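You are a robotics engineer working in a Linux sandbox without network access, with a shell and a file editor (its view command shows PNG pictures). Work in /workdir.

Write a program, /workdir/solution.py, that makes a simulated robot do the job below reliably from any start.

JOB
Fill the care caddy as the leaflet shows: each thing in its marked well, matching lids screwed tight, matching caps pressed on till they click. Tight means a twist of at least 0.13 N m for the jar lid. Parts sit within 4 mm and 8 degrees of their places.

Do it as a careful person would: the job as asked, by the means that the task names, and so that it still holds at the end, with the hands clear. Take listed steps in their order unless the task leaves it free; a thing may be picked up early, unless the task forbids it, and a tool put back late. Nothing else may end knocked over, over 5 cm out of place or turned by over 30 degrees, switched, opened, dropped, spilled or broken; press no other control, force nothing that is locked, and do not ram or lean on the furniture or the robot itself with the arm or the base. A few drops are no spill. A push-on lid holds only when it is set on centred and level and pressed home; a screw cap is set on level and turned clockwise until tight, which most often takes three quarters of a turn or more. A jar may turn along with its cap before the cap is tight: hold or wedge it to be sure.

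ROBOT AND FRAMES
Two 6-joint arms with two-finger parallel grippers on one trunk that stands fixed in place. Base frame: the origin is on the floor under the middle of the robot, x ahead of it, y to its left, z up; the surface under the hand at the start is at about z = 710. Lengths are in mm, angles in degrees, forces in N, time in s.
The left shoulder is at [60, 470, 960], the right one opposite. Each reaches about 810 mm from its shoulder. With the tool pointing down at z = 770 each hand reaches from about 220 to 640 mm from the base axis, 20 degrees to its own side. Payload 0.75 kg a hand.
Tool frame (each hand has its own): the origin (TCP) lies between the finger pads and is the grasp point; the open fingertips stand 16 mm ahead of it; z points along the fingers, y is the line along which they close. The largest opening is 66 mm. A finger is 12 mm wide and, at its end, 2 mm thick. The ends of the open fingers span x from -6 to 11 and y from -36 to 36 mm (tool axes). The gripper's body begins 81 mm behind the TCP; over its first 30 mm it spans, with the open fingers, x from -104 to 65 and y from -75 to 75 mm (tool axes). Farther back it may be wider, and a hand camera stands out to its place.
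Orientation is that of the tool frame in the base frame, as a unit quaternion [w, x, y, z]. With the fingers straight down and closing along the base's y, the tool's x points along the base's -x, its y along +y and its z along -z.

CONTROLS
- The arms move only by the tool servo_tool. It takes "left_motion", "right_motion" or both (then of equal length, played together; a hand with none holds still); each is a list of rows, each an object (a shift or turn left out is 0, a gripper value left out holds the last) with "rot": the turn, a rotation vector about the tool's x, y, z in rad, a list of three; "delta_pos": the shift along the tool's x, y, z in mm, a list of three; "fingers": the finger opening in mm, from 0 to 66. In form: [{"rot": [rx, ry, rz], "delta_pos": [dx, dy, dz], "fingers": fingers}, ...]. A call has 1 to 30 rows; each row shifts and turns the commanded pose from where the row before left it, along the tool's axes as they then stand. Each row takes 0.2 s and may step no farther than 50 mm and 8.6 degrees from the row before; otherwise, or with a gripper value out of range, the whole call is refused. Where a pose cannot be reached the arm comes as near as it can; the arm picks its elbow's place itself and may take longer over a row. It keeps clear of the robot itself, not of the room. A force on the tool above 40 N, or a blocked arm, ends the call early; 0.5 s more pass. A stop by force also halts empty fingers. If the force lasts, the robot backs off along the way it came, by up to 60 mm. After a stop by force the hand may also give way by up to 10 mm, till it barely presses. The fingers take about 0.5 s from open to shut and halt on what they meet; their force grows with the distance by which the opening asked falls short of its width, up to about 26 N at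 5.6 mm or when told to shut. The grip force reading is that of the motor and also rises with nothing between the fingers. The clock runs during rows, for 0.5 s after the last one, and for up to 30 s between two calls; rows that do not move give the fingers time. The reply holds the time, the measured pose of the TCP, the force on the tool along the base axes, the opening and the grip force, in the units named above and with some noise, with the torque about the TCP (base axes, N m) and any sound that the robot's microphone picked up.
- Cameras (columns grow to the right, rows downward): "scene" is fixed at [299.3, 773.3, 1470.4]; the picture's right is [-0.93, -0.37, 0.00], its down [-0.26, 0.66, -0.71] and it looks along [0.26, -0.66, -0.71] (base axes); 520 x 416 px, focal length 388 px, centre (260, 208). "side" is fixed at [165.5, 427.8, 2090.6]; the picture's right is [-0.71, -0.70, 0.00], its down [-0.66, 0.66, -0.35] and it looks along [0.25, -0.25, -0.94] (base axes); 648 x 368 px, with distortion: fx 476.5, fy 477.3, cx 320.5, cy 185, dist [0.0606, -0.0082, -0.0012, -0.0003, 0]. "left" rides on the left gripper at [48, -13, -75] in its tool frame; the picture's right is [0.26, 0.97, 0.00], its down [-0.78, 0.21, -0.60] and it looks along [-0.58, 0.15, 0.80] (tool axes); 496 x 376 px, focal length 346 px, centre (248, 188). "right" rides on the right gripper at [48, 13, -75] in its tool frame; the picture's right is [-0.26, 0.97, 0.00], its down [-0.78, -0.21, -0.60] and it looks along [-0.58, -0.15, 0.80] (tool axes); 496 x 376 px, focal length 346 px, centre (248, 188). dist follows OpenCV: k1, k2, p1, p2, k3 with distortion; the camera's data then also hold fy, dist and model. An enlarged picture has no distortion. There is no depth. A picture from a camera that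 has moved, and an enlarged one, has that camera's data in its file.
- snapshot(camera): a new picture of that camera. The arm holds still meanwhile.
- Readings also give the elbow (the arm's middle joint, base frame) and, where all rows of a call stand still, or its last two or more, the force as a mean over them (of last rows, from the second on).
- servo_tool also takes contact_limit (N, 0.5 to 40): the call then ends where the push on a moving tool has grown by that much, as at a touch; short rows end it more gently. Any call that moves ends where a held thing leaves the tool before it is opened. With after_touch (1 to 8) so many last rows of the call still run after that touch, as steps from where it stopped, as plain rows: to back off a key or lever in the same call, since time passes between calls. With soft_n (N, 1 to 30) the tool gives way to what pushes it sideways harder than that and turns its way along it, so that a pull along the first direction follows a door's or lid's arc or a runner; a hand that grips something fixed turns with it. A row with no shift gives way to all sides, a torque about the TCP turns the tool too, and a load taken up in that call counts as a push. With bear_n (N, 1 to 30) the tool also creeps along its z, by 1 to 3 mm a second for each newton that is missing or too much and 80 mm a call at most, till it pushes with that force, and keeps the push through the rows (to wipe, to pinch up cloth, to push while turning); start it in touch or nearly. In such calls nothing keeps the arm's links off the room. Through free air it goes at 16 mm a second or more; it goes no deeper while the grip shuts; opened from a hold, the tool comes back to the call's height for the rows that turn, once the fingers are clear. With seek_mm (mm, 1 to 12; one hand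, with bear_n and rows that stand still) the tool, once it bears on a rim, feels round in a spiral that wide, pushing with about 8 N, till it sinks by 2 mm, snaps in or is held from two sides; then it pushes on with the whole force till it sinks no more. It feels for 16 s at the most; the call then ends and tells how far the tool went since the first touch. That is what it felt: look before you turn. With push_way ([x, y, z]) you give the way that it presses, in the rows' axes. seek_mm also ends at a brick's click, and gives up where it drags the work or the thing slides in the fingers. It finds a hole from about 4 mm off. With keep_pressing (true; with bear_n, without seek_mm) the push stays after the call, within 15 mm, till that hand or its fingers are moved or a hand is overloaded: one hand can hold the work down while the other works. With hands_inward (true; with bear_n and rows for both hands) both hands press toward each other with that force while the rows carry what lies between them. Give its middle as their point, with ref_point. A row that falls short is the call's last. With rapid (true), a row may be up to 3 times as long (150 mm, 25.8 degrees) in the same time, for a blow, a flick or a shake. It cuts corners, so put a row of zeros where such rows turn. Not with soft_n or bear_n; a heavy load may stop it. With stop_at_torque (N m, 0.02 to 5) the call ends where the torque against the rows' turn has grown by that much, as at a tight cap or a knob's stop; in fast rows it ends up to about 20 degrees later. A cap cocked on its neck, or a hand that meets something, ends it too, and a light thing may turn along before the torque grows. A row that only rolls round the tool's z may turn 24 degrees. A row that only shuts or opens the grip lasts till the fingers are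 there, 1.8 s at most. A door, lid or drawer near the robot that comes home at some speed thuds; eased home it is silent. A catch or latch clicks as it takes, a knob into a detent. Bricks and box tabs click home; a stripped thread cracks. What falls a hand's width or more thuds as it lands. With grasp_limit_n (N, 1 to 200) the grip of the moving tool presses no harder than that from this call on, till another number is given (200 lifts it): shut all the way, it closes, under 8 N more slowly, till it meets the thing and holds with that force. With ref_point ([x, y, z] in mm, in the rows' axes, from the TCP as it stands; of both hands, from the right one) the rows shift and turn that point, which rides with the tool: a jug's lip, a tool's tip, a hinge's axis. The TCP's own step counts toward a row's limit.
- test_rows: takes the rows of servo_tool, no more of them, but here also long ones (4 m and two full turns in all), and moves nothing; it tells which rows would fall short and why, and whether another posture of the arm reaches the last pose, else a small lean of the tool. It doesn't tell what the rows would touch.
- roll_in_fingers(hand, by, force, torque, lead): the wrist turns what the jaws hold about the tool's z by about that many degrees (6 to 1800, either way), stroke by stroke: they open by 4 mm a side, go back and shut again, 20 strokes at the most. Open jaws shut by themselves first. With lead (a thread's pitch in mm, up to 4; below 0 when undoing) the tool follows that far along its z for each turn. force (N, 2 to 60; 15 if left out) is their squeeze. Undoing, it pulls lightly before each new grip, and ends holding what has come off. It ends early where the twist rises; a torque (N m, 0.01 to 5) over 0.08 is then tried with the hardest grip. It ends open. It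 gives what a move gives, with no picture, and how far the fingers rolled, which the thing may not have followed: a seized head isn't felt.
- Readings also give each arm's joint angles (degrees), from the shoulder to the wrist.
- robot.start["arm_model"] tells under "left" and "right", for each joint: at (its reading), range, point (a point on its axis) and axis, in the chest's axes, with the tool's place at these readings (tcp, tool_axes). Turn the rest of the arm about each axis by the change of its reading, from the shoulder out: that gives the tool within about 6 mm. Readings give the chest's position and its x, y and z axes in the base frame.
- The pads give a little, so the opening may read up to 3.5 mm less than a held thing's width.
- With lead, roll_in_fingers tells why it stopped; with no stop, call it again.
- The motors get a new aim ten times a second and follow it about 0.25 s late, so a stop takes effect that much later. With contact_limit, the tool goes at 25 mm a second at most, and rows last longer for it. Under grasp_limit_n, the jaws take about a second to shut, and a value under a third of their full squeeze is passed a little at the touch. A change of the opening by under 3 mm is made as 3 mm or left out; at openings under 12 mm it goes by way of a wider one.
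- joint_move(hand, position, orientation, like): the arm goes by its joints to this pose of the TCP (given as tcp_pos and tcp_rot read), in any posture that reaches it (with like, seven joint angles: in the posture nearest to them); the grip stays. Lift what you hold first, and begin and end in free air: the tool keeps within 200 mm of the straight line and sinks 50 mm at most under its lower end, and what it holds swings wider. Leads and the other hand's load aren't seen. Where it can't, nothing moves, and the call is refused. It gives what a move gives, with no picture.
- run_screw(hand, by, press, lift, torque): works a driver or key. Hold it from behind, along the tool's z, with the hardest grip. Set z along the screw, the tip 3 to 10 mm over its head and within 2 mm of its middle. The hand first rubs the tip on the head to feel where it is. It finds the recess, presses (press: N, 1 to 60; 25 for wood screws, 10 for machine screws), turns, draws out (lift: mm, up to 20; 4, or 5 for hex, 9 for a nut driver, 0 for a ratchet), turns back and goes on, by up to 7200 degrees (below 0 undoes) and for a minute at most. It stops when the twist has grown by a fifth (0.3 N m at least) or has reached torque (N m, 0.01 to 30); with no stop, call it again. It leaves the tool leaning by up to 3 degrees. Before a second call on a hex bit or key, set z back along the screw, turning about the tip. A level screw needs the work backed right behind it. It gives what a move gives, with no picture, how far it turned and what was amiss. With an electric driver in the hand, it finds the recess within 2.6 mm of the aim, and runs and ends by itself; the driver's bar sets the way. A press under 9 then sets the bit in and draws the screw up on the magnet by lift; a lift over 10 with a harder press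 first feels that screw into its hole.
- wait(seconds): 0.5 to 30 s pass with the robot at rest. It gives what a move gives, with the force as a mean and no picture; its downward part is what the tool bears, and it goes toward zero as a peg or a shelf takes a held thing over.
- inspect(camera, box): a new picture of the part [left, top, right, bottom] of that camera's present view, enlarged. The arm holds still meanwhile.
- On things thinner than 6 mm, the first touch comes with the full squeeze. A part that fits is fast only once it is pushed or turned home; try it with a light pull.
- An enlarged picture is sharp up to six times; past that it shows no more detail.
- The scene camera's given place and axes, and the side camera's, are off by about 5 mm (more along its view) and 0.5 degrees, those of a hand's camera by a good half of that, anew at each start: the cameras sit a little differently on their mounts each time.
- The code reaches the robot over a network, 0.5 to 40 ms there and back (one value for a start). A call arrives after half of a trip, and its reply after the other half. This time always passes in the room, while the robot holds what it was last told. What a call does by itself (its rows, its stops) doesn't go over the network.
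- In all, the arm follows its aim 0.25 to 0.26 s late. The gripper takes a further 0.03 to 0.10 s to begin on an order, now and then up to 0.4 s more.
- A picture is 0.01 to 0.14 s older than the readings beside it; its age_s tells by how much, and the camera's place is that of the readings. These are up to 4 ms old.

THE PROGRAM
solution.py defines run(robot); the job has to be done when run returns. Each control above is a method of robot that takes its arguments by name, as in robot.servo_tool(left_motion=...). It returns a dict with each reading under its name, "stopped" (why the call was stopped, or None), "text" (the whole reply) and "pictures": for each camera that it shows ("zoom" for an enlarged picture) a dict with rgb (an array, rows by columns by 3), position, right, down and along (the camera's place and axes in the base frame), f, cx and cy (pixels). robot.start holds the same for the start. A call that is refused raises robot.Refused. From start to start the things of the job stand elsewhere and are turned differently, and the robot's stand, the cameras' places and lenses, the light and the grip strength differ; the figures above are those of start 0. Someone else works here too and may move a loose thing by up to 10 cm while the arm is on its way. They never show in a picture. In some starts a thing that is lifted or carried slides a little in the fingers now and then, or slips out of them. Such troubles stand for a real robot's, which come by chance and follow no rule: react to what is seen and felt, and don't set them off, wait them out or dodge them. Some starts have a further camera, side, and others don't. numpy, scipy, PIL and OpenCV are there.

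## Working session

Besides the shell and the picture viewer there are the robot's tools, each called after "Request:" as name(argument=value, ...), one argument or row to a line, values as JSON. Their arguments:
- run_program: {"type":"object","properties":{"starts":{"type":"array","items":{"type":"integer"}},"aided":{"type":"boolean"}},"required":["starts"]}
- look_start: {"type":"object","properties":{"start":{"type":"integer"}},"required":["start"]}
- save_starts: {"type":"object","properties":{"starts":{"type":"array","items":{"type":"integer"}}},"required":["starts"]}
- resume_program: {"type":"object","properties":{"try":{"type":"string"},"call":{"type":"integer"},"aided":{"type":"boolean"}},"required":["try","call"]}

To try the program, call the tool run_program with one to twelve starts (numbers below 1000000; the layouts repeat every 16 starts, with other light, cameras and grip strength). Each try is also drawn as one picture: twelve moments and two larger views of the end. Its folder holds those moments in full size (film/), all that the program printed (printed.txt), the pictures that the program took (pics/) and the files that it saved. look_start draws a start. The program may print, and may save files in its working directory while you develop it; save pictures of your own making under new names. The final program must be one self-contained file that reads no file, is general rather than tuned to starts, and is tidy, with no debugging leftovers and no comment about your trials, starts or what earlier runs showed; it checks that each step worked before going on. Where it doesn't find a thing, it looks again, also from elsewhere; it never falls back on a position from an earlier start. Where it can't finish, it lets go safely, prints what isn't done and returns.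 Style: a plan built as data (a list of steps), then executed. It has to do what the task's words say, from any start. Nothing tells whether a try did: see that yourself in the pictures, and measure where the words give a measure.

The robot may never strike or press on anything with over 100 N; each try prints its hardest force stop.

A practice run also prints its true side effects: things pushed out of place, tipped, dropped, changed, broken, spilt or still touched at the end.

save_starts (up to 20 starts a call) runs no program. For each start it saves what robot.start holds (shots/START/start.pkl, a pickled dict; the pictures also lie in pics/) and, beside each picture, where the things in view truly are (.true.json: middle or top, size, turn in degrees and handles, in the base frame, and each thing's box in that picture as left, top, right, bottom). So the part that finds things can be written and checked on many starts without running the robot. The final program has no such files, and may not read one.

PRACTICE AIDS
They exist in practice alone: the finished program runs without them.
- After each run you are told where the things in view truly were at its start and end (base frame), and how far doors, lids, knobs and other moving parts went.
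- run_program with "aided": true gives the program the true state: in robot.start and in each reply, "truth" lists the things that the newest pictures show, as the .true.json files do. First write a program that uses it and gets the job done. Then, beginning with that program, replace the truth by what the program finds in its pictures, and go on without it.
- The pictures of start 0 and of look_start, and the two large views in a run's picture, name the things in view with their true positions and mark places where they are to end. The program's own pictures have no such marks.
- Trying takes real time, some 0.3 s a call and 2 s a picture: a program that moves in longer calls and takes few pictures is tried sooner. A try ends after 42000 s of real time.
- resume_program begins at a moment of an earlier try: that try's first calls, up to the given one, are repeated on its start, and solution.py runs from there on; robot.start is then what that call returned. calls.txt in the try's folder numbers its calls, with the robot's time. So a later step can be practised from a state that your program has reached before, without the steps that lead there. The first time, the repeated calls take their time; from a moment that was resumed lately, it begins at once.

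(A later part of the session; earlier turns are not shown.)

```bash
cd /workdir; cat src/8_job.py
```

```text
# ---------------------------------------------------------------- handling the parts

AIMS = [(0, 0, 0), (0, 0, 0), (2, 0, 0), (-2, 0, 0), (0, 2, 0), (0, -2, 0)]   # offsets tried at a well, in turn


class Handler(Scout):
    """Takes parts up, carries them and puts them down."""

    def approach(self, thing, aside):
        """Bring a hand before the part, till what it sees there bears out the grasp; returns the hop."""
        for _ in range(6):
            if self.caddy_lost:
                self.find_caddy()
            planner = Planner(self.world, self.arms, thing)
            hop = planner.hop_aside() if aside else planner.next_hop()
            if hop is None and aside:
                break
            if hop is None:
                self.set_aside(self.hindrance(thing))
                continue
            arm, tool = hop.arm, thing.T @ hop.spin @ hop.grasp.tool
            log('hop', thing.name, arm.side, 'lean', lean_of(tool), 'open', hop.opening, None if hop.stop is None else hop.stop[:3, 3], planner.total)  #dbg
            self.take_turn(arm)
            self.travel(arm, arm.reach(tool @ LOOK), hop.opening)
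            self.confirm(thing, self.look(arm))
            if alike(tool, thing.T @ hop.spin @ hop.grasp.tool, 5, 6):
                return hop
        raise Trouble(f"no hand can take the {thing.name}")

    def hindrance(self, thing):
        """The neighbour that keeps the hands from the part or its goal, and can itself be moved."""
        world, places = self.world, np.array([thing.middle, self.world.goal(thing)[:3, 3]])
        gaps = {other: norm((places - other.middle)[:, :2]).min() for other in world.loose() if other is not thing}
        near = [other for other in sorted(gaps, key=gaps.get)[:4]
                if gaps[other] < 150 and Planner(world, self.arms, other).hop_aside()]
        if not near:
            raise Trouble("no hand can take it there")
        return next((other for other in near
                     if Planner(world, self.arms, thing, world.solids([thing, other])).next_hop()), near[0])

    def close_on(self, arm, tool, width, opening):
        """From before a grasp, go in and shut the fingers on something of that width."""
        arm.slide([tool @ BACK, tool @ pose(-14 * UP)])
        for k, back in enumerate((9, 5, 2, 0, 0, 0, 0)):
            if arm.force[2] > 12 or (k > 3 and norm(arm.miss(tool, PAD)) < 2.2):
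                break
            aim = tool @ pose(-back * UP)
            arm.steer(aim, PAD, arm.miss(aim, PAD)[2])
            log('      in', arm.miss(aim, PAD), arm.force[2])  #dbg
        log('at grasp', arm.miss(tool, PAD), arm.force[2])  #dbg
        if norm(arm.miss(tool, PAD)) > 5.5:
            self.let_go(arm, opening)
            raise Trouble("the fingers did not get round it")
        arm.set_fingers(0)
        arm.rest()
        log('closed', arm.width, width, arm.squeeze, arm.miss(tool, PAD))  #dbg
        if not -4.5 < arm.width - width < 0.5:
            self.let_go(arm, opening)
            raise Trouble("the fingers missed it")

    def pick(self, thing, aside=False):
        """Take the part up; returns the arm that holds it."""
        hop = self.approach(thing, aside)
        arm, T = hop.arm, thing.T @ hop.spin
        self.close_on(arm, T @ hop.grasp.tool, hop.grasp.width, hop.opening)
        view, grip = self.look(arm), inverse(arm.tool) @ T
        grip[1, 3] = inverse(hop.grasp.tool)[1, 3]   # the fingers centre it
        thing.T = self.world.fit_held(thing, view.tool @ grip, view, 2, thing.tilt_doubt)
        arm.load, arm.grip, arm.hop = thing, inverse(view.tool) @ thing.T, hop
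        log('grip', self.world.shows(thing, thing.T, [view]), 'foot', (arm.grip - grip)[:3, 3], 'turn', np.degrees(rot_vector(arm.grip[:3, :3] @ grip[:3, :3].T)), 'w', arm.width)  #dbg
        draw(self.world, thing, thing.T, view, 'grip')  #dbg
        arm.lift(40)
        return arm

    def check_grip(self, arm):
        """Look at how the part sits in the hand, and at the caddy."""
        view, thing = self.look(arm), arm.load
        if arm.has_lost_load:
            raise Trouble("it has slipped out")
        thing.T = self.world.search_held(thing, thing.T, view)
        grip = inverse(view.tool) @ thing.T  #dbg
        log('grip', self.world.shows(thing, thing.T, [view]), 'foot', (grip - arm.grip)[:3, 3], 'turn', np.degrees(rot_vector(grip[:3, :3] @ arm.grip[:3, :3].T)), 'w', arm.width)  #dbg
        draw(self.world, thing, thing.T, view, 'grip')  #dbg
        arm.grip = inverse(view.tool) @ thing.T
        self.watch_caddy(view)

    @staticmethod
    def let_go(arm, opening):
        arm.ease()
        if arm.load:
            arm.load.T, arm.load = arm.tool @ arm.grip, None
        arm.set_fingers(opening)
        arm.forget_lag()
        arm.slide([arm.tool @ BACK, arm.tool @ LOOK])

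    def carry(self, arm, give_up=False):
        """Bring the held part over its goal or, if the grasp does not serve for that, over a free spot.

        Returns the pose in which it is to be set down, and whether that is its goal.
        """
        thing, (_, grasp, _, _, stop) = arm.load, arm.hop
        for _ in range(4):
            if self.caddy_lost:
                self.find_caddy()
            planner = Planner(self.world, self.arms, thing)
            if not alike(grasp.tool, inverse(arm.grip), 3.5, 4):
                grasp = grasp._replace(tool=inverse(arm.grip))
            if give_up or np.isinf(planner.aimed(arm, grasp, stop)[0]):
                stop = planner.best_stop(arm, grasp)
            spin = planner.aimed(arm, grasp, stop)[1]
            if thing.shape is LID and stop is None:
                spin = next((pose(R=rot_z(-angle)) for angle in planner.stroke(arm, grasp)), spin)
            aim, grip = (self.world.goal(thing) if stop is None else stop) @ spin, arm.grip
            self.take_turn(arm)
            self.travel(arm, arm.reach(shifted(aim @ grasp.tool, 45 * UP)))
            self.calibration.loosen(0.4, 0.1)
            self.check_grip(arm)
            if not self.caddy_lost and alike(grip, arm.grip, 4, 4):
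                return (self.world.goal(thing) if stop is None else stop) @ spin, stop is None
        raise Trouble("it keeps shifting in the fingers")

    def set_down(self, arm, T):
        thing, tool = arm.load, T @ inverse(arm.grip)
        arm.slide([shifted(tool, 14 * UP)])
        arm.sink(tool, apply(arm.grip, thing.shape.middle), -10, 2.5)
        trace('set down', arm, T)  #dbg
        self.let_go(arm, arm.hop.grasp.width + 14)
        thing.T = shifted(T, (thing.middle - apply(T, thing.shape.middle)) * [1, 1, 0])
        self.confirm(thing, self.look(arm))

    def set_aside(self, thing):
        arm = self.pick(thing, aside=True)
        self.set_down(arm, self.carry(arm)[0])

    def put(self, thing, rim, home):
        """Take the part to its goal, by way of free spots where need be; returns the arm and the tool's due pose."""
        for _ in range(7):
            arm = self.pick(thing)
            T, arrived = self.carry(arm)
            if arrived:
                tool = self.lower(arm, inverse(self.world.goal(thing)) @ T, rim, home)
                arm.load, thing.placed, thing.T = None, True, self.world.goal(thing)
                return arm, tool
            self.set_down(arm, T)
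        raise Trouble("it did not get there")

    def lower(self, arm, spin, rim, home):
        """Lower the held part past a rim at that height over its goal, till it rests no higher than home."""
        for offset in AIMS:
            T = self.world.goal(arm.load) @ spin  #dbg
            tool, foot = shifted(self.world.goal(arm.load) @ spin, offset) @ inverse(arm.grip), arm.grip[:3, 3]
            arm.slide([shifted(tool, (rim + 14) * UP)])
            for push in (3.5, 3.0):
                if arm.sink(tool, foot, -8, push) and arm.miss(tool, foot)[2] > home:
                    arm.steer(tool, foot, 0)
                if arm.miss(tool, foot)[2] <= home:
                    trace('lowered', arm, T)  #dbg
                    return tool
            trace('stuck', arm, T)  #dbg
            arm.ease()
            arm.slide([shifted(tool, (rim + 22) * UP)])
            self.calibration.loosen(1.5, 0.4)
            self.check_grip(arm)
            if self.caddy_lost or angle_between(arm.load.T[:3, 2], UP) > 6:
                break
        raise Trouble("it does not go in")

    def release(self, arm, thing):
        """Let the part go at its goal and see that it sits there."""
        self.let_go(arm, arm.width + 9)
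        self.calibration.loosen(1.5, 0.4)
        view = self.look(arm)
        self.watch_caddy(view)
        if self.world.shows_in_place(thing, [view]) < 0.32:
            thing.lose()
            raise Trouble("it does not sit in its place")

    def push_home(self, thing, limit):
        """Press on the top of a part at its goal with the fingertips; returns how far over its goal it ends."""
        arm, tool, tip = Planner(self.world, self.arms, thing).best_push()
        self.take_turn(arm)
        self.travel(arm, arm.reach(shifted(tool, 30 * UP)), 8)
        arm.slide([shifted(tool, 16 * UP)])
        arm.sink(tool, tip, -8)
        arm.press(tool, tip, -7, limit)
        height = arm.miss(tool, tip)[2]
        log('pushed', thing.name, height, arm.force, arm.clicked)  #dbg
        arm.ease()
        arm.lift(40)
        return height

    def recover(self):
        """After trouble: note what has been dropped, get the hands out of the clutter and empty them."""
        for arm in self.arms:
            arm.rest()
            if arm.load:
                arm.load.T = arm.tool @ arm.grip
            if arm.has_lost_load:
                arm.load.lose()
                arm.load = None
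            if arm.tool[2, 3] < 850:
                arm.ease()
                if not arm.load and arm.squeeze > 5:
                    arm.set_fingers(arm.width + 10)
                arm.lift(50)
        for arm in self.arms:
            if arm.load:
                self.check_grip(arm)
                self.set_down(arm, self.carry(arm, give_up=True)[0])


# ---------------------------------------------------------------- the job

STIFF = 0.2               # growth of the twist at which a quick stroke ends, in N m
FIRM, TIGHT = 0.38, 0.5   # twists as read, of which up to 0.3 N m is the arm's own friction
DRAW = np.array([-44.0, 0, 0])   # the way of the fingers when they draw the caddy; it follows by less


class Job(Handler):
    """The kinds of step, and the working through of a plan."""

    troubled = drawn = False

    def seat(self, thing):
        """Put a part into its well."""
        short = True
        if not thing.placed:
            arm, tool = self.put(thing, WELL_DEPTH, WELL_DEPTH / 2)
            short = arm.miss(tool, arm.grip[:3, 3])[2] > 3
            self.release(arm, thing)
        if short and self.push_home(thing, 10) > 4:
            thing.placed = False
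            raise Trouble("it is stuck in its well")

    def screw_on(self, lid):
        """Set a lid on its jar and turn it, stroke by stroke, till it has proved tight in two grips."""
        if not lid.placed:
            arm, _ = self.put(lid, THREAD_RISE + 3.5, THREAD_RISE + 2.5)
            angles = Planner(self.world, self.arms, lid).stroke(arm, arm.hop.grasp)
            self.turn(arm, (arm.tool @ arm.grip)[:3, 3], max(5 * len(angles) - 5, 30), 3)
            self.release(arm, lid)
        turned, was_tight = 0, False
        while turned < 1000:
            if self.caddy_lost:
                self.find_caddy()
            arm, grasp, angles = Planner(self.world, self.arms, lid).best_stroke()
            log('stroke', arm.side, lean_of(grasp.tool), np.ptp(angles))  #dbg
            grasp = pose(2.5 * UP, rot_z(-angles[0])) @ grasp.tool
            self.take_turn(arm)
            self.travel(arm, arm.reach(lid.T @ grasp @ LOOK), 50)
            self.watch_caddy(self.look(arm))
            if self.caddy_lost:
                raise Trouble("the caddy has moved")
            self.close_on(arm, lid.T @ grasp, 38, 50)
            angle, tight = self.turn(arm, lid.T[:3, 3], np.ptp(angles), 0)
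            self.release(arm, lid)
            if tight and was_tight and angle < 40:
                return
            turned, was_tight = turned + max(angle, 20), tight
        lid.placed = False
        raise Trouble("its thread does not take")

    @staticmethod
    def turn(arm, axis, angle, drop):
        """Turn a gripped lid clockwise along its thread; returns how far it went and whether it is tight there."""
        start = arm.tool

        def went():
            return (20 - heading((arm.tool[:3, :3] @ start[:3, :3].T)[:, 0])) % 360 - 20

        def route(step, last):
            tools = (pose(axis - (drop + THREAD_PITCH * part / 360) * UP, rot_z(-part)) @ pose(-axis) @ start
                     for part in np.arange(went() + step, last, step))
            return list(takewhile(lambda q: q is not None, (arm.solve(tool, -2) for tool in tools)))

        for _ in range(8):
            ahead = route(5, angle + 2)
            if not ahead or arm.follow(arm.paced(ahead, 8), free=False, stop_at_torque=STIFF):
                break
            if "torque" not in arm.stopped:
                raise Trouble(f"the {arm.side} arm was stopped: {arm.stopped}")
            twists = []
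            log('   stiff at', went())  #dbg
            for q in route(1.5, angle + 8)[:12]:
                arm.follow([q], free=False)
                twists.append(arm.moment[2])
                if twists[-1] > TIGHT or (len(twists) == 12 and np.mean(twists[-4:]) > FIRM):
                    log('turned', went(), 'of', angle, 'TIGHT', np.array(twists), 'F', arm.force, 'off', apply(arm.tool @ inverse(start), axis) - axis, arm.width)  #dbg
                    return went(), True
            log('   twists', np.array(twists))  #dbg
        log('turned', went(), 'of', angle, 'M', arm.moment, 'F', arm.force, 'off', apply(arm.tool @ inverse(start), axis) - axis, arm.width)  #dbg
        return went(), False

    def press_on(self, cap):
        """Set a cap on its bottle and press it till it clicks."""
        if not cap.placed:
            arm, tool = self.put(cap, 20, 4.5)
            arm.press(tool, arm.grip[:3, 3], -3, 16)
            self.release(arm, cap)
        for limit in (29, 34):
            if not self.clicked:
                self.push_home(cap, limit)
        if not self.clicked:
            cap.placed = False
            raise Trouble("it did not click")

    @property
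    def clicked(self):
        return any(arm.clicked for arm in self.arms)

    def make_room(self, plan):
        """Draw the caddy nearer if a well is hard to reach, and move out what the filled caddy would box in."""
        world = self.world
        things = [world.things[step.part] for step in plan]

        def later(thing):
            return Planner(world, self.arms, thing, world.filled(things[:things.index(thing)]))

        if not self.drawn and any(later(thing).placing.min() > 7 for thing in things):
            self.draw_caddy()
        for thing in world.loose():
            if later(thing).picking[0].min() > 6:
                self.set_aside(thing)

    def draw_caddy(self):
        """Clear the caddy's way, hook the shut fingers into an empty well and draw it toward the robot."""
        for thing in self.world.loose() * 2:
            corners = apply(inverse(shifted(self.world.caddy, DRAW)) @ thing.T, thing.shape.corners)
            if CADDY.distance(corners * [1, 1, 0] + CADDY.middle).min() < 10:
                self.set_aside(thing)
        arm, tool = best_hook(self.world, self.arms, DRAW)
        self.take_turn(arm)
        self.travel(arm, arm.reach(shifted(tool, 45 * UP)), 0)
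        arm.slide([shifted(tool, 22 * UP)])
        if arm.sink(tool, TIPS.mean(0), 0, 5):
            raise Trouble("the fingers did not enter the well")
        self.drawn = self.caddy_lost = True
        arm.slide([shifted(tool, DRAW)], 4)
        log('drawn', arm.miss(tool, TIPS.mean(0)), arm.force, self.calibration.place)  #dbg
        arm.slide([shifted(tool, 0.9 * DRAW), shifted(tool, 0.9 * DRAW + 45 * UP)])
        self.find_caddy()

    def review(self):
        """Look the caddy over from above; a part that is plainly not in its place counts as lost."""
        views = self.views_of(self.calibration.caddy[:3, 3], self.arms, (-25, 25))
        covered = {thing.host for thing in self.world.things.values() if thing.placed}
        for thing in self.world.things.values():
            if thing.placed and thing.name not in covered and self.world.shows_in_place(thing, views) < 0.12:
                thing.lose()

    def attempt(self, what, action, *arguments):
        """Try an action, and after trouble try again; returns whether it worked."""
        for _ in range(6):
            try:
                if self.troubled:
                    self.recover()
                    self.troubled = False
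                self.look_for_lost()
                action(*arguments)
                return True
            except Trouble as trouble:
                print(f"{what}: {trouble}")
                log('TROUBLE', what, trouble)  #dbg
                self.troubled = True
        return False

    def carry_out(self, step):
        def act():
            if thing.T is None:
                raise Trouble("it is nowhere to be seen")
            step.action(self, thing)
            thing.done = True

        thing = self.world.things[step.part]
        if not thing.done and (not thing.host or self.world.things[thing.host].done):
            save(self, step.part)  #dbg
            thing.sought = False
            for arm in self.arms:
                arm.clicked = False
            self.attempt(step.part, act)

    def work(self, plan):
        self.attempt("making room", self.make_room, plan)
        for _ in range(2):
            if self.undone:
                for step in plan:
                    self.carry_out(step)
                self.attempt("looking it over", self.review)

    @property
    def undone(self):
        return [name for name, thing in self.world.things.items() if not thing.done]


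Step = namedtuple("Step", "action part")
PLAN = [
    *(Step(Job.seat, f"{colour} jar") for colour in ("purple", "teal", "yellow")),
    *(Step(Job.screw_on, f"{colour} lid") for colour in ("purple", "teal", "yellow")),
    *(Step(Job.seat, f"{kind} brush") for kind in ("soft", "medium", "stiff")),
    Step(Job.seat, "suede eraser"),
    *(Step(Job.seat, f"{colour} dauber") for colour in ("white", "black", "red", "blue")),
    *(Step(Job.seat, f"{kind} bottle") for kind in ("cleaner", "protector", "freshener")),
    *(Step(Job.press_on, f"{colour} cap") for colour in ("green", "orange", "pink")),
]


def run(robot):
    job = Job(robot)
    if job.attempt("taking stock", job.take_stock):
        job.work(PLAN)
    job.attempt("withdrawing", job.withdraw)
    print("Not done: " + ", ".join(job.undone) if job.undone else "The caddy is filled.")
```

```bash
cd /workdir; cat src/1_geometry.py src/2_shapes.py
```

```text
"""Fill the sneaker care caddy as its leaflet shows.

The hands calibrate themselves on the caddy, find the parts by fitting their shapes to the
pictures of the hand cameras, and then work through PLAN.  Lengths are in mm, angles in degrees.
"""
import math
from collections import namedtuple
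from functools import cached_property
from itertools import product, takewhile

import cv2
import numpy as np
from scipy.ndimage import gaussian_filter1d
from scipy.spatial.transform import Rotation


# ---------------------------------------------------------------- geometry

UP = np.array([0.0, 0.0, 1.0])


class Trouble(Exception):
    """Something did not go as meant; the step may be tried again."""


def norm(v, axis=-1):
    return np.sqrt(np.sum(np.square(v), axis=axis))


def unit(v):
    return np.asarray(v) / (norm(v)[..., None] + 1e-12)


def rot(vector):
    """Rotation matrix of a rotation vector in radians."""
    return cv2.Rodrigues(np.asarray(vector, float))[0]


def rot_vector(R):
    return Rotation.from_matrix(R).as_rotvec()


def rot_x(angle):
    c, s = math.cos(math.radians(angle)), math.sin(math.radians(angle))
    return np.array([[1, 0, 0], [0, c, -s], [0, s, c]])


def rot_y(angle):
    c, s = math.cos(math.radians(angle)), math.sin(math.radians(angle))
    return np.array([[c, 0, s], [0, 1, 0], [-s, 0, c]])


def rot_z(angle):
    c, s = math.cos(math.radians(angle)), math.sin(math.radians(angle))
    return np.array([[c, -s, 0], [s, c, 0], [0, 0, 1]])


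def pose(position=(0, 0, 0), R=None):
    T = np.eye(4)
    T[:3, 3] = position
    if R is not None:
        T[:3, :3] = R
    return T


def inverse(T):
    return pose(-T[:3, :3].T @ T[:3, 3], T[:3, :3].T)


def apply(T, points):
    return np.asarray(points) @ T[:3, :3].T + T[:3, 3]


def shifted(T, offset):
    return pose(T[:3, 3] + offset, T[:3, :3])


def nudged(T, step):
    """T moved by a small step (shift, rotation vector) in its own axes."""
    return T @ pose(step[:3], rot(step[3:]))


def step_between(A, B):
    D = inverse(A) @ B
    return np.r_[D[:3, 3], rot_vector(D[:3, :3])]


def alike(A, B, shift, turn):
    """Whether two poses differ by less than that shift and that turn."""
    step = step_between(A, B)
    return norm(step[:3]) < shift and math.degrees(norm(step[3:])) < turn


def blend(A, B, share):
    turn = rot_vector(A[:3, :3].T @ B[:3, :3])
    return pose(A[:3, 3] + share * (B[:3, 3] - A[:3, 3]), A[:3, :3] @ rot(share * turn))


def heading(v):
    return math.degrees(math.atan2(v[1], v[0]))


def angle_between(a, b):
    return math.degrees(math.acos(np.clip(unit(a) @ unit(b), -1, 1)))


def wrapped(angle, period=360.0):
    return (angle + period / 2) % period - period / 2


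def turn_onto(a, b):
    """The least rotation that takes direction a to direction b."""
    return rot(unit(np.cross(a, b)) * math.radians(angle_between(a, b)))


def pointing(yaw, lean=0.0):
    """Tool axes for fingers that point down and lean forward along the heading yaw."""
    return rot_z(yaw) @ rot_y(180 - lean)
# ---------------------------------------------------------------- the kit

TABLE, MAT, CADDY_TOP = 710.0, 716.0, 744.0
MAT_HALF = np.array([135.0, 410.0])
WELL_DEPTH, WELL_PLAY, WELL_BEVEL = 20.0, 0.7, 1.5


class Shape:
    """A solid made of rounded rectangles stacked along z, with its origin under its middle.

    Each ring is (z, half length, half width, corner radius, paint of the band above it).  It looks the
    same when turned by its period (0: by any angle).  Each grip is (the axis along which the fingers
    close, the point between the pads, the width there); the first ones are preferred.
    """

    def __init__(self, rings, period, grips=()):
        self.period, self.grips = period, grips
        self.round = period == 0
        self.spins = np.array([pose(R=rot_z(angle)) for angle in range(0, 360, period or 10)])
        self.rings = np.array([r[:4] for r in rings], float)
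        self.height = self.rings[:, 0].max()
        self.half = np.r_[self.rings[:, 1:3].max(0), self.height / 2]
        self.middle = UP * self.height / 2
        self.profile = self.rings + np.outer(np.arange(len(rings)) * 1e-4, [1, 0, 0, 0])
        self._mesh([(0, 0.01, 0.01, 0.01, rings[0][4]), *rings, (self.height, 0.01, 0.01, 0.01, None)])

    def _mesh(self, rings):
        angles = np.radians(np.linspace(0, 90, 10)[:-1] if self.round else np.linspace(0, 90, 7))
        arcs = np.concatenate([angles + k * np.pi / 2 for k in range(4)])
        corner = np.repeat([[1, 1], [-1, 1], [-1, -1], [1, -1]], len(angles), 0)
        loop = np.c_[np.cos(arcs), np.sin(arcs)]
        V = np.array([np.c_[corner * [a, b] + 0.999 * r * (loop - corner), np.full(len(arcs), z)]
                      for z, a, b, r, _ in rings])
        W = np.roll(V, -1, 1)
        cross = np.cross(W[1:] - V[:-1], V[1:] - W[:-1])
        self.corners = V[1:-1].reshape(-1, 3)
        self.normals = unit(cross).reshape(-1, 3)
        self.centres = ((V[1:] + V[:-1] + W[1:] + W[:-1]) / 4).reshape(-1, 3)
        self.paints = np.repeat([r[4] for r in rings[:-1]], len(arcs))
        face = np.arange(len(self.normals)).reshape(-1, len(arcs))
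        starts = np.r_[V[1:-1].reshape(-1, 3), V[:-1].reshape(-1, 3)]
        ends = np.r_[W[1:-1].reshape(-1, 3), V[1:].reshape(-1, 3)]
        faces = np.r_[np.c_[face[:-1].ravel(), face[1:].ravel()], np.c_[np.roll(face, 1, 1).ravel(), face.ravel()]]
        length = norm(ends - starts)
        count = np.where(length > 0.8, np.ceil(length / 3), 0).astype(int)
        which = np.repeat(np.arange(len(count)), count)
        share = np.concatenate([(np.arange(n) + 0.5) / n for n in count if n])
        self.edge_points = starts[which] + share[:, None] * (ends - starts)[which]
        self.edge_ways = unit(ends - starts)[which]
        self.edge_faces = faces[which]
        self.edge_lengths = (length / np.maximum(count, 1))[which]
        area = norm(cross).ravel() / 2
        dice = np.random.default_rng(0)
        self.skin_faces = np.searchsorted(np.cumsum(area), (np.arange(400) + 0.5) / 400 * area.sum())
        s, t = dice.random((2, 400, 1))
        low, high = ((A + s * (B - A)) for A, B in (
            (V[:-1].reshape(-1, 3)[self.skin_faces], W[:-1].reshape(-1, 3)[self.skin_faces]),
            (V[1:].reshape(-1, 3)[self.skin_faces], W[1:].reshape(-1, 3)[self.skin_faces])))
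        self.skin = low + t * (high - low)
        self.skin_paints = self.paints[self.skin_faces]
        self.patches = {paint: UP * self.skin[self.skin_paints == paint, 2].mean()
                        for paint in ("own", "dull") if paint in self.skin_paints}

    def rests(self):
        """The ways in which it can lie on a flat top, the likely ones first, with each one's symmetry."""
        side = [(rot_x(90), 360)]
        end = [] if self.period in (0, 90) else [(rot_y(90), 360)]
        return [(np.eye(3), self.period), *side, *end, (rot_x(180), self.period)]

    def lying(self, R, place, level):
        """Its pose with axes R when its middle is over the place and it rests on that level."""
        middle = R @ self.middle
        return pose([place[0] - middle[0], place[1] - middle[1], level - (self.corners @ R[2]).min()], R)

    def distance(self, P):
        """Roughly how far points lie outside the solid (below zero: inside)."""
        z = P[..., 2]
        a, b, r = (np.interp(z, self.profile[:, 0], self.profile[:, k]) for k in (1, 2, 3))
        dx, dy = np.abs(P[..., 0]) - a + r, np.abs(P[..., 1]) - b + r
        side = np.hypot(np.maximum(dx, 0), np.maximum(dy, 0)) + np.minimum(np.maximum(dx, dy), 0) - r
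        end = np.abs(z - self.half[2]) - self.half[2]
        return np.hypot(np.maximum(side, 0), np.maximum(end, 0)) + np.minimum(np.maximum(side, end), 0)

    def hides(self, P, eye, margin=-0.3):
        """Which of the points lie behind the solid as seen from the eye (all in its own frame)."""
        way = unit(eye - P)
        reach = norm(self.half)
        nearest = np.sum((self.middle - P) * way, -1)
        along = np.maximum(nearest - reach, 1.0)[:, None] + 2 * reach * np.linspace(0, 1, 20) ** 1.3
        return (self.distance(P[:, None] + along[..., None] * way[:, None]) < margin).any(1)

    def facing(self, eye):
        return np.sum((eye - self.centres) * self.normals, 1) > 0

    def outline(self, eye):
        """Indices of the edge points that the eye sees as a rim or as a border between paints."""
        front = self.facing(eye)[self.edge_faces]
        paint = self.paints[self.edge_faces]
        rim = front[:, 0] != front[:, 1]
        seen = np.flatnonzero(rim | (front.all(1) & (paint[:, 0] != paint[:, 1])))
        return seen[~self.hides(self.edge_points[seen], eye)]


def turned(rings, *grips):
    """A round shape from rings (z, radius, paint) and grips (height, width)."""
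    return Shape([(z, r, r, r, paint) for z, r, paint in rings], 0, [("y", (0, 0, z), width) for z, width in grips])


def slab(half_length, half_width, height, corner=1):
    return Shape([(z, half_length, half_width, corner, "own") for z in (0, height)], 360)


JAR = Shape([(0, 19, 19, 4, "own"), (1.2, 20, 20, 5, "own"), (34, 20, 20, 5, "own"), (36, 18, 18, 4, "own"),
             (36, 15.5, 15.5, 15.5, "pale"), (43.6, 15.5, 15.5, 15.5, "pale"), (45, 14, 14, 14, "pale"), (45, 13, 13, 13, "own")],
            90, [("y", (0, 0, 31), 40), ("y", (0, 0, 33), 40), ("y", (0, 0, 22), 40)])
BRUSH = Shape([(0, 38, 11, 2, "any"), (20, 38, 11, 2, "any"), (20, 39.5, 12, 5.5, "own"),
               (21.5, 41, 13.5, 7, "own"), (38, 41, 13.5, 7, "own"), (40, 39, 11.5, 5, "own")],
              180, [("y", (0, 0, 33), 27), ("y", (22, 0, 33), 27), ("y", (-22, 0, 33), 27),
                    *[(axis, (x, 0, 20), 40) for axis in "zZ" for x in (-22, 22)]])
ERASER = Shape([(0, 26, 11, 0.5, "own"), (38, 26, 11, 0.5, "own")],
               180, [("y", (0, 0, 32.5), 22), ("x", (0, 0, 32.5), 52), ("y", (12, 0, 32.5), 22), ("y", (-12, 0, 32.5), 22),
                     ("x", (0, 0, 19), 52), ("y", (0, 0, 19), 22), ("z", (0, 0, 19), 38), ("Z", (0, 0, 19), 38)])
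LID = turned([(0, 19.1, "own"), (12.1, 19.1, "own"), (14, 17.7, "own")], (11, 38), (12.5, 38), (7, 38))
DAUBER = turned([(0, 10, "any"), (1, 11.1, "any"), (21.8, 11.1, "dull"), (48, 11.1, "any"), (50, 11.2, "own"),
                 (74, 11.2, "own"), (78, 8.7, "own")], (62, 22), (69, 22))
BOTTLE = turned([(0, 16, "pale"), (1, 17, "pale"), (23, 17, "own"), (65.2, 17, "pale"), (69.4, 17, "pale"), (72.4, 14.2, "pale"),
                 (72.4, 11.3, "pale"), (81, 11.3, "pale"), (83, 9.7, "pale"), (83, 5.9, "pale"), (93, 5.9, "pale"), (94, 5, "pale")],
                (54, 34), (63, 34))
CAP = turned([(0, 15.5, "own"), (24, 15.5, "own"), (26, 12.9, "own")], (16, 31), (20, 31))
CADDY = slab(168, 98, CADDY_TOP - MAT, 10)
SEAT = {LID: 36.0, CAP: 74.0}   # how high a closed lid or cap sits on the part that it closes
THREAD_PITCH, THREAD_RISE = 4.0, 6.3   # a loose lid stands that much higher

# What stands around the mat: x and y ranges from the mat's middle, and the height over the table.
FURNITURE = [(slab((x1 - x0) / 2, (y1 - y0) / 2, height), pose([(x0 + x1) / 2, (y0 + y1) / 2, TABLE - MAT]))
             for x0, x1, y0, y1, height in [(-135, 135, -410, 410, 6),      # the mat itself
                                            (148, 400, -410, -138, 152),    # parcel
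                                            (178, 400, 110, 380, 125),      # shoe box
                                            (198, 400, 15, 465, 400),       # leaflet
                                            (-190, 70, 560, 800, 25),       # tray
                                            (-170, 50, 590, 780, 70)]]      # cloth
PLATFORM = (slab(91, 640, 125), pose([91, 0, TABLE]))   # on which the arms stand

# A part: its shape, its colour, and its well (u, v on the caddy's top) or the part that it closes.
Part = namedtuple("Part", "shape colour well host", defaults=(None, None))
PARTS = {
    "purple jar": Part(JAR, "purple", (-122, -52)),
    "teal jar": Part(JAR, "teal", (-48, -52)),
    "yellow jar": Part(JAR, "yellow", (26, -52)),
    "purple lid": Part(LID, "purple", host="purple jar"),
    "teal lid": Part(LID, "teal", host="teal jar"),
    "yellow lid": Part(LID, "yellow", host="yellow jar"),
    "soft brush": Part(BRUSH, "tan", (-108, 9)),
    "medium brush": Part(BRUSH, "brown", (0, 9)),
    "stiff brush": Part(BRUSH, "black", (108, 9)),
    "suede eraser": Part(ERASER, "grey", (112, -52)),
    "white dauber": Part(DAUBER, "white", (38, 70)),
    "black dauber": Part(DAUBER, "black", (74, 70)),
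    "red dauber": Part(DAUBER, "red", (110, 70)),
    "blue dauber": Part(DAUBER, "blue", (146, 70)),
    "cleaner bottle": Part(BOTTLE, "green", (-128, 70)),
    "protector bottle": Part(BOTTLE, "orange", (-70, 70)),
    "freshener bottle": Part(BOTTLE, "pink", (-12, 70)),
    "green cap": Part(CAP, "green", host="cleaner bottle"),
    "orange cap": Part(CAP, "orange", host="protector bottle"),
    "pink cap": Part(CAP, "pink", host="freshener bottle"),
}
# How paints look (see log_colour): two chroma values, the brightness and how far that may differ.
NEUTRAL = np.float32([0.11, -0.15])
PAINTS = {
    "purple": (0.38, 0.37, 4.3, 0.7), "teal": (-0.58, -0.12, 4.2, 0.7), "yellow": (0.29, -1.2, 4.6, 0.7),
    "green": (-0.49, -0.52, 4.2, 0.7), "orange": (0.66, -0.88, 4.4, 0.7), "pink": (0.63, 0.12, 4.6, 0.7),
    "red": (1.1, -0.2, 4.4, 0.6), "blue": (-0.28, 0.47, 4.4, 0.6), "brown": (0.46, -0.43, 4.3, 0.6),
    "tan": (0.18, -0.37, 5.0, 0.5), "grey": (0.12, -0.2, 4.8, 0.5), "white": (0.09, -0.14, 5.3, 0.35),
    "black": (0.11, -0.13, 3.85, 0.65), "pale": (0.1, -0.15, 4.95, 0.6), "dull": (0.1, -0.13, 4.5, 0.5),
    "mat": (-0.06, 0.05, 4.55, 0.45), "wood": (0.305, -0.58, 4.85, 0.4),
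}
WOOD = (190, 135, 60)
LABEL_PAINT = {
    "purple": (105, 65, 110), "teal": (45, 105, 90), "yellow": (205, 155, 30), "tan": (200, 170, 115),
    "brown": (115, 60, 30), "black": (40, 35, 30), "grey": (185, 165, 130), "white": (230, 210, 175),
    "red": (180, 40, 30), "blue": (55, 70, 125), "green": (55, 115, 55), "orange": (205, 95, 30),
    "pink": (210, 100, 115),
}
```

```bash
cd /workdir; cat src/3_arm.py
```

```text
# ---------------------------------------------------------------- the arms

UPPER_ARM, FOREARM, HAND = np.array([59.55, 0.0, 300.0]), 300.0, 199.75
JOINT_LOW = np.array([-170.0, -100.0, 18.0, -150.0, 8.0, -170.0])
JOINT_HIGH = np.array([170.0, 68.5, 170.0, 150.0, 122.0, 170.0])
JOINT_PLAY = np.array([0.16, 0.75, 0.28, 0.13, 0.08, 0.32])   # a moving joint trails its command by this
JOINT_FINE = np.array([0.04, 0.25, 0.12, 0.15, 0.15, 0.25])   # errors too small to be worth correcting
OPEN = 66.0


class Arm:
    """One arm: its calibrated kinematics, and moves that allow for the friction in its joints."""

    def __init__(self, robot, side):
        self.robot, self.side = robot, side
        self.sign = -1 if side == "left" else 1
        self.shoulder = np.array([60.0, -470.0 * self.sign, 960.0])
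        self.errors = np.zeros(15)   # base shift, joint offsets, camera shift and turn
        self.cast = np.zeros(2, np.float32)   # the camera's colour cast
        self.lag = np.zeros(6)
        self.load, self.grip, self.hop = None, None, None   # the part held, its pose in the tool frame, its errand
        self.clicked = False
        self.read(robot.start)
        picture = robot.start["pictures"][side]
        self.given_mount = inverse(self.reading) @ camera_pose(picture)

    # Kinematics

    def chain(self, q):
        """Ideal tool pose, and a point on and the direction of each joint's axis."""
        s = self.sign
        R1 = rot_z(s * q[0])
        R2 = R1 @ rot_y(q[1])
        R3 = R2 @ rot_y(q[2])
        R4 = R3 @ rot_z(s * q[3])
        R5 = R4 @ rot_y(q[4])
        elbow = self.shoulder + R2 @ UPPER_ARM
        wrist = elbow + FOREARM * R3[:, 2]
        T = pose(wrist + HAND * R5[:, 2], R5 @ rot_z(s * q[5]))
        points = np.array([self.shoulder, self.shoulder, elbow, wrist, wrist, wrist])
        return T, points, np.array([s * UP, R1[:, 1], R1[:, 1], s * R3[:, 2], R4[:, 1], s * R5[:, 2]])

    def jacobian(self, q):
        """Shift (mm) and turn (rad) of the tool in base axes for each degree of each joint."""
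        T, points, axes = self.chain(q)
        return np.r_[np.cross(axes, T[:3, 3] - points).T, axes.T] * math.radians(1)

    def tool_at(self, q):
        return shifted(self.chain(q + self.errors[3:9])[0], self.errors[:3])

    def joints_for(self, T):
        """The joint readings at which the tool truly has each pose, and how far they keep from their limits."""
        R = T[..., :3, :3]
        x, y, z = np.moveaxis(T[..., :3, 3] - HAND * R[..., 2] - self.shoulder - self.errors[:3], -1, 0)
        upper, crank = norm(UPPER_ARM), math.atan2(UPPER_ARM[0], UPPER_ARM[2])
        bend = np.arccos(np.clip((x * x + y * y + z * z - upper ** 2 - FOREARM ** 2) / (2 * upper * FOREARM), -1, 1))
        waist = np.arctan2(y, x)
        lift = np.arctan2(np.hypot(x, y), z) - crank - np.arctan2(FOREARM * np.sin(bend), upper + FOREARM * np.cos(bend))
        cw, sw, cp, sp = np.cos(waist), np.sin(waist), np.cos(lift + bend + crank), np.sin(lift + bend + crank)
        forearm = np.array([[cw * cp, sw * cp, -sp], [-sw, cw, 0 * cw], [cw * sp, sw * sp, cp]])
        W = np.moveaxis(forearm, (0, 1), (-2, -1)) @ R
        q = np.stack([self.sign * waist, lift, bend + crank, self.sign * np.arctan2(W[..., 1, 2], W[..., 0, 2]),
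                      np.arccos(np.clip(W[..., 2, 2], -1, 1)), self.sign * np.arctan2(W[..., 2, 1], -W[..., 2, 0])], -1)
        q = np.degrees(q) - self.errors[3:9]
        return q, np.minimum(q - JOINT_LOW, JOINT_HIGH - q).min(-1)

    def solve(self, T, slack=0.0):
        q, room = self.joints_for(T)
        return q if room > slack else None

    def reach(self, T):
        q = self.solve(T, -4)
        if q is None:
            raise Trouble(f"the {self.side} arm cannot reach there")
        return q

    def raised(self, q, rise, back=0):
        """Joint readings with the tool higher by rise, and drawn back as far as its reach demands."""
        T = self.tool_at(q)
        inward = unit((self.shoulder - T[:3, 3]) * [1, 1, 0])
        options = (self.solve(shifted(T, rise * UP + way * inward)) for way in range(back, 200, 8))
        return next((high for high in options if high is not None), q)

    @property
    def tool(self):
        return self.tool_at(self.q)

    @property
    def mount(self):
        return nudged(self.given_mount, self.errors[9:])

    @property
    def has_lost_load(self):
        return self.load is not None and self.width < self.hop.grasp.width - 8

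    # Readings

    def read(self, reply):
        """Take in a reply; the tool's pose is read more finely than the joints and refines them."""
        key = self.side + "_"
        q = np.delete(reply[key + "joint angles"], 2)
        R = Rotation.from_quat(np.roll(reply[key + "tcp_rot"], -1)).as_matrix()
        self.reading = pose(reply[key + "tcp_pos"], R)
        T = self.chain(q)[0]
        weight = np.array([1, 1, 1, 80, 80, 80.0])
        J = self.jacobian(q) * weight[:, None]
        miss = np.r_[self.reading[:3, 3] - T[:3, 3], rot_vector(R @ T[:3, :3].T)] * weight
        self.q = q + np.linalg.solve(J.T @ J + 3 * np.eye(6), J.T @ miss)
        self.width = reply[key + "width"]
        self.squeeze = reply[key + "finger_force"]
        self.force = np.array(reply.get(key + "mean force", reply[key + "ft_force"]))
        self.moment = np.array(reply[key + "moment"])
        self.stopped = reply.get("stopped")
        self.clicked |= any(sound in str(reply.get("heard")) for sound in ("click", "snap"))
        self.reply = reply  #dbg

    # Moves

    def play(self, commands, fingers=None, **options):
        """Lead the commanded joints through these values, a row or more each; the fingers move halfway."""
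        rows, ends = [], []
        for before, after in zip([self.q + self.lag, *commands], commands):
            step = step_between(self.chain(before)[0], self.chain(after)[0])
            marks = np.linspace(before, after, 2 + int(max(norm(step[:3]) / 40, math.degrees(norm(step[3:])) / 7.5)))
            for A, B in zip(marks, marks[1:]):
                step = step_between(self.chain(A)[0], self.chain(B)[0])
                rows.append({"delta_pos": step[:3].tolist(), "rot": step[3:].tolist()})
                ends.append(B)
        if fingers is not None:
            rows[(len(rows) - 1) // 2]["fingers"] = float(np.clip(fingers, 0, OPEN))
        for first in range(0, len(rows), 30):
            try:
                self.read(self.robot.servo_tool(**{self.side + "_motion": rows[first:first + 30]}, **options))
            except self.robot.Refused as refusal:
                raise Trouble(f"a move was refused: {refusal}") from refusal
            if self.stopped:
                self.lag = np.zeros(6)
                return False
            self.lag = ends[first:first + 30][-1] - self.q
        return True

    def forget_lag(self):
        """In free air no joint trails its command by more than its play."""
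        self.lag = np.clip(self.lag, -JOINT_PLAY, JOINT_PLAY)

    def follow(self, route, fingers=None, free=True, **options):
        """Go through the joint readings of the route; each command leads its joint by the play."""
        commands, lag, anchor, start = [], self.lag, self.q, self.q
        for q in route:
            going = np.abs(q - anchor) > JOINT_FINE
            lag = np.where(going, np.sign(q - anchor) * JOINT_PLAY, lag)
            anchor = np.where(going, q, anchor)
            commands.append(q + lag)
        arrived = self.play(commands, fingers, **options)
        if arrived and free:
            self.lag = np.where(np.abs(self.q - start) > 4 * JOINT_FINE, lag, self.lag)
            self.forget_lag()
        return arrived

    def paced(self, route, pace):
        """Rows along a route of joint readings: at most pace mm each, easing in and out."""
        route = np.array([self.q, *route])
        tools = [self.chain(q)[0] for q in route]
        steps = np.array([step_between(A, B) for A, B in zip(tools, tools[1:])])
        cost = np.maximum.reduce([norm(steps[:, :3]) / pace, np.degrees(norm(steps[:, 3:])) / 5.5,
                                  np.abs(np.diff(route, axis=0)).max(1) / 7]) + 1e-6
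        total = cost.sum()
        count = math.ceil(total) + (2 if total > 2 else 0)
        speed = np.minimum(1, np.minimum(np.arange(1, count + 1), np.arange(count, 0, -1)) / 3)
        marks = np.cumsum(speed) / speed.sum() * total
        return [np.array([np.interp(m, np.r_[0, np.cumsum(cost)], route[:, j]) for j in range(6)]) for m in marks]

    def line(self, poses):
        """Joint readings along the straight ways from here through the poses."""
        route = []
        for A, B in zip([self.tool, *poses], poses):
            step = step_between(A, B)
            count = 1 + int(norm(step[:3]) / 12 + math.degrees(norm(step[3:])) / 6)
            route += [self.reach(blend(A, B, k / count)) for k in range(1, count + 1)]
        return route

    def go(self, route, pace=28.0, **options):
        if not self.follow(self.paced(route, pace), **options):
            raise Trouble(f"the {self.side} arm was stopped: {self.stopped}")

    def slide(self, poses, pace=12.0, **options):
        self.go(self.line(poses), pace, **options)

    def lift(self, height):
        self.go([self.raised(self.q, rise) for rise in np.linspace(0, height, 5)[1:]], 12)

    def miss(self, T, point):
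        """How far a point of the tool lies from where pose T would put it."""
        return apply(self.tool, point) - apply(T, point)

    def steer(self, T, point, down, gain=1.0):
        """One short step down, which also brings the tool's point over its place in T, and its axes in line."""
        turn = rot_vector(T[:3, :3] @ self.tool[:3, :3].T)
        turn *= gain * max(1 - math.radians(0.4) / (norm(turn) + 1e-9), 0)
        command = self.tool_at(self.q + self.lag)
        here = apply(command, point)
        there = here + np.r_[-gain * np.clip(self.miss(T, point)[:2], -4, 4), -down]
        command = pose(there, rot(turn)) @ pose(-here) @ command
        if not self.play([self.joints_for(command)[0]]):
            raise Trouble(f"the {self.side} arm was stopped: {self.stopped}")

    def sink(self, T, point, floor, push=3.5):
        """Come down toward pose T step by step; returns whether the tool came to bear on something above the floor."""
        idle = np.clip(self.force[2], 2.0, 5.0)
        for _ in range(25):
            height = self.miss(T, point)[2]
            if height < floor + 1:
                break
            self.steer(T, point, min(4, height - floor + 1))
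            log('      sink', self.miss(T, point), self.force[2], idle)  #dbg
            if self.force[2] > idle + push:
                return True
        return False

    def press(self, T, point, floor, limit):
        """Push down, keeping the point over its place, till it clicks, sinks to the floor or meets the limit."""
        for _ in range(40):
            if self.clicked or self.force[2] > limit or self.miss(T, point)[2] < floor:
                break
            self.steer(T, point, 3)
            log('      press', self.miss(T, point), self.force, self.clicked)  #dbg

    def ease(self):
        """Stop pushing, so that the hand does not jump when it lets go."""
        self.play([self.q + self.lag / 2, self.q])

    def set_fingers(self, width, **options):
        self.play([self.q + self.lag] * 2, width, **options)

    def rest(self, seconds=0.5):
        before = self.q + self.lag
        self.read(self.robot.wait(seconds=seconds))
        self.lag = before - self.q


def camera_pose(picture):
    U, _, Vt = np.linalg.svd(np.c_[picture["right"], picture["down"], picture["along"]])
    return pose(picture["position"], U @ Vt)


def finger_corners(width, side, margin=0.0):
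    """Corners of one finger and of its carriage, in the tool frame."""
    sections = [(16, -1.5, 9, 2), (0, -8, 13.5, 9), (-20, -16, 18, 19), (-36, -22, 27, 25), (-50, -27, 29, 27),
                (-60, -24, 22, 27), (-73, -24, 22, 27)]
    return np.array([(x, side * (width / 2 + y), z + (margin if z == 16 else 0))
                     for z, low, high, thick in sections
                     for x in (low - margin, high + margin)
                     for y in ((16 - z) * 0.06 - margin, thick + margin)])


def box_points(x, y, z, step=18.0):
    axes = [np.linspace(low, high, 2 + int((high - low) / step)) for low, high in (x, y, z)]
    return np.array(list(product(*axes)))


BODY = np.concatenate([box_points((-27, 24), (-79, 79), (-104, -69)),      # rail
                       box_points((-112, -51), (-29, 29), (-139, -86)),    # spare camera
                       box_points((39, 71), (-27, 27), (-98, -66)),        # hand camera
                       box_points((-38, 38), (-38, 38), (-200, -135), 40)])


def hand_points(width):
    """Points all over the gripper, in the tool frame."""
    corners = np.concatenate([finger_corners(width, side).reshape(-1, 2, 2, 3) for side in (-1, 1)], 2)
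    sections = np.concatenate([corners, (corners[1:] + corners[:-1]) / 2])
    return np.r_[sections.reshape(-1, 3), sections.mean(1).reshape(-1, 3), BODY]
```

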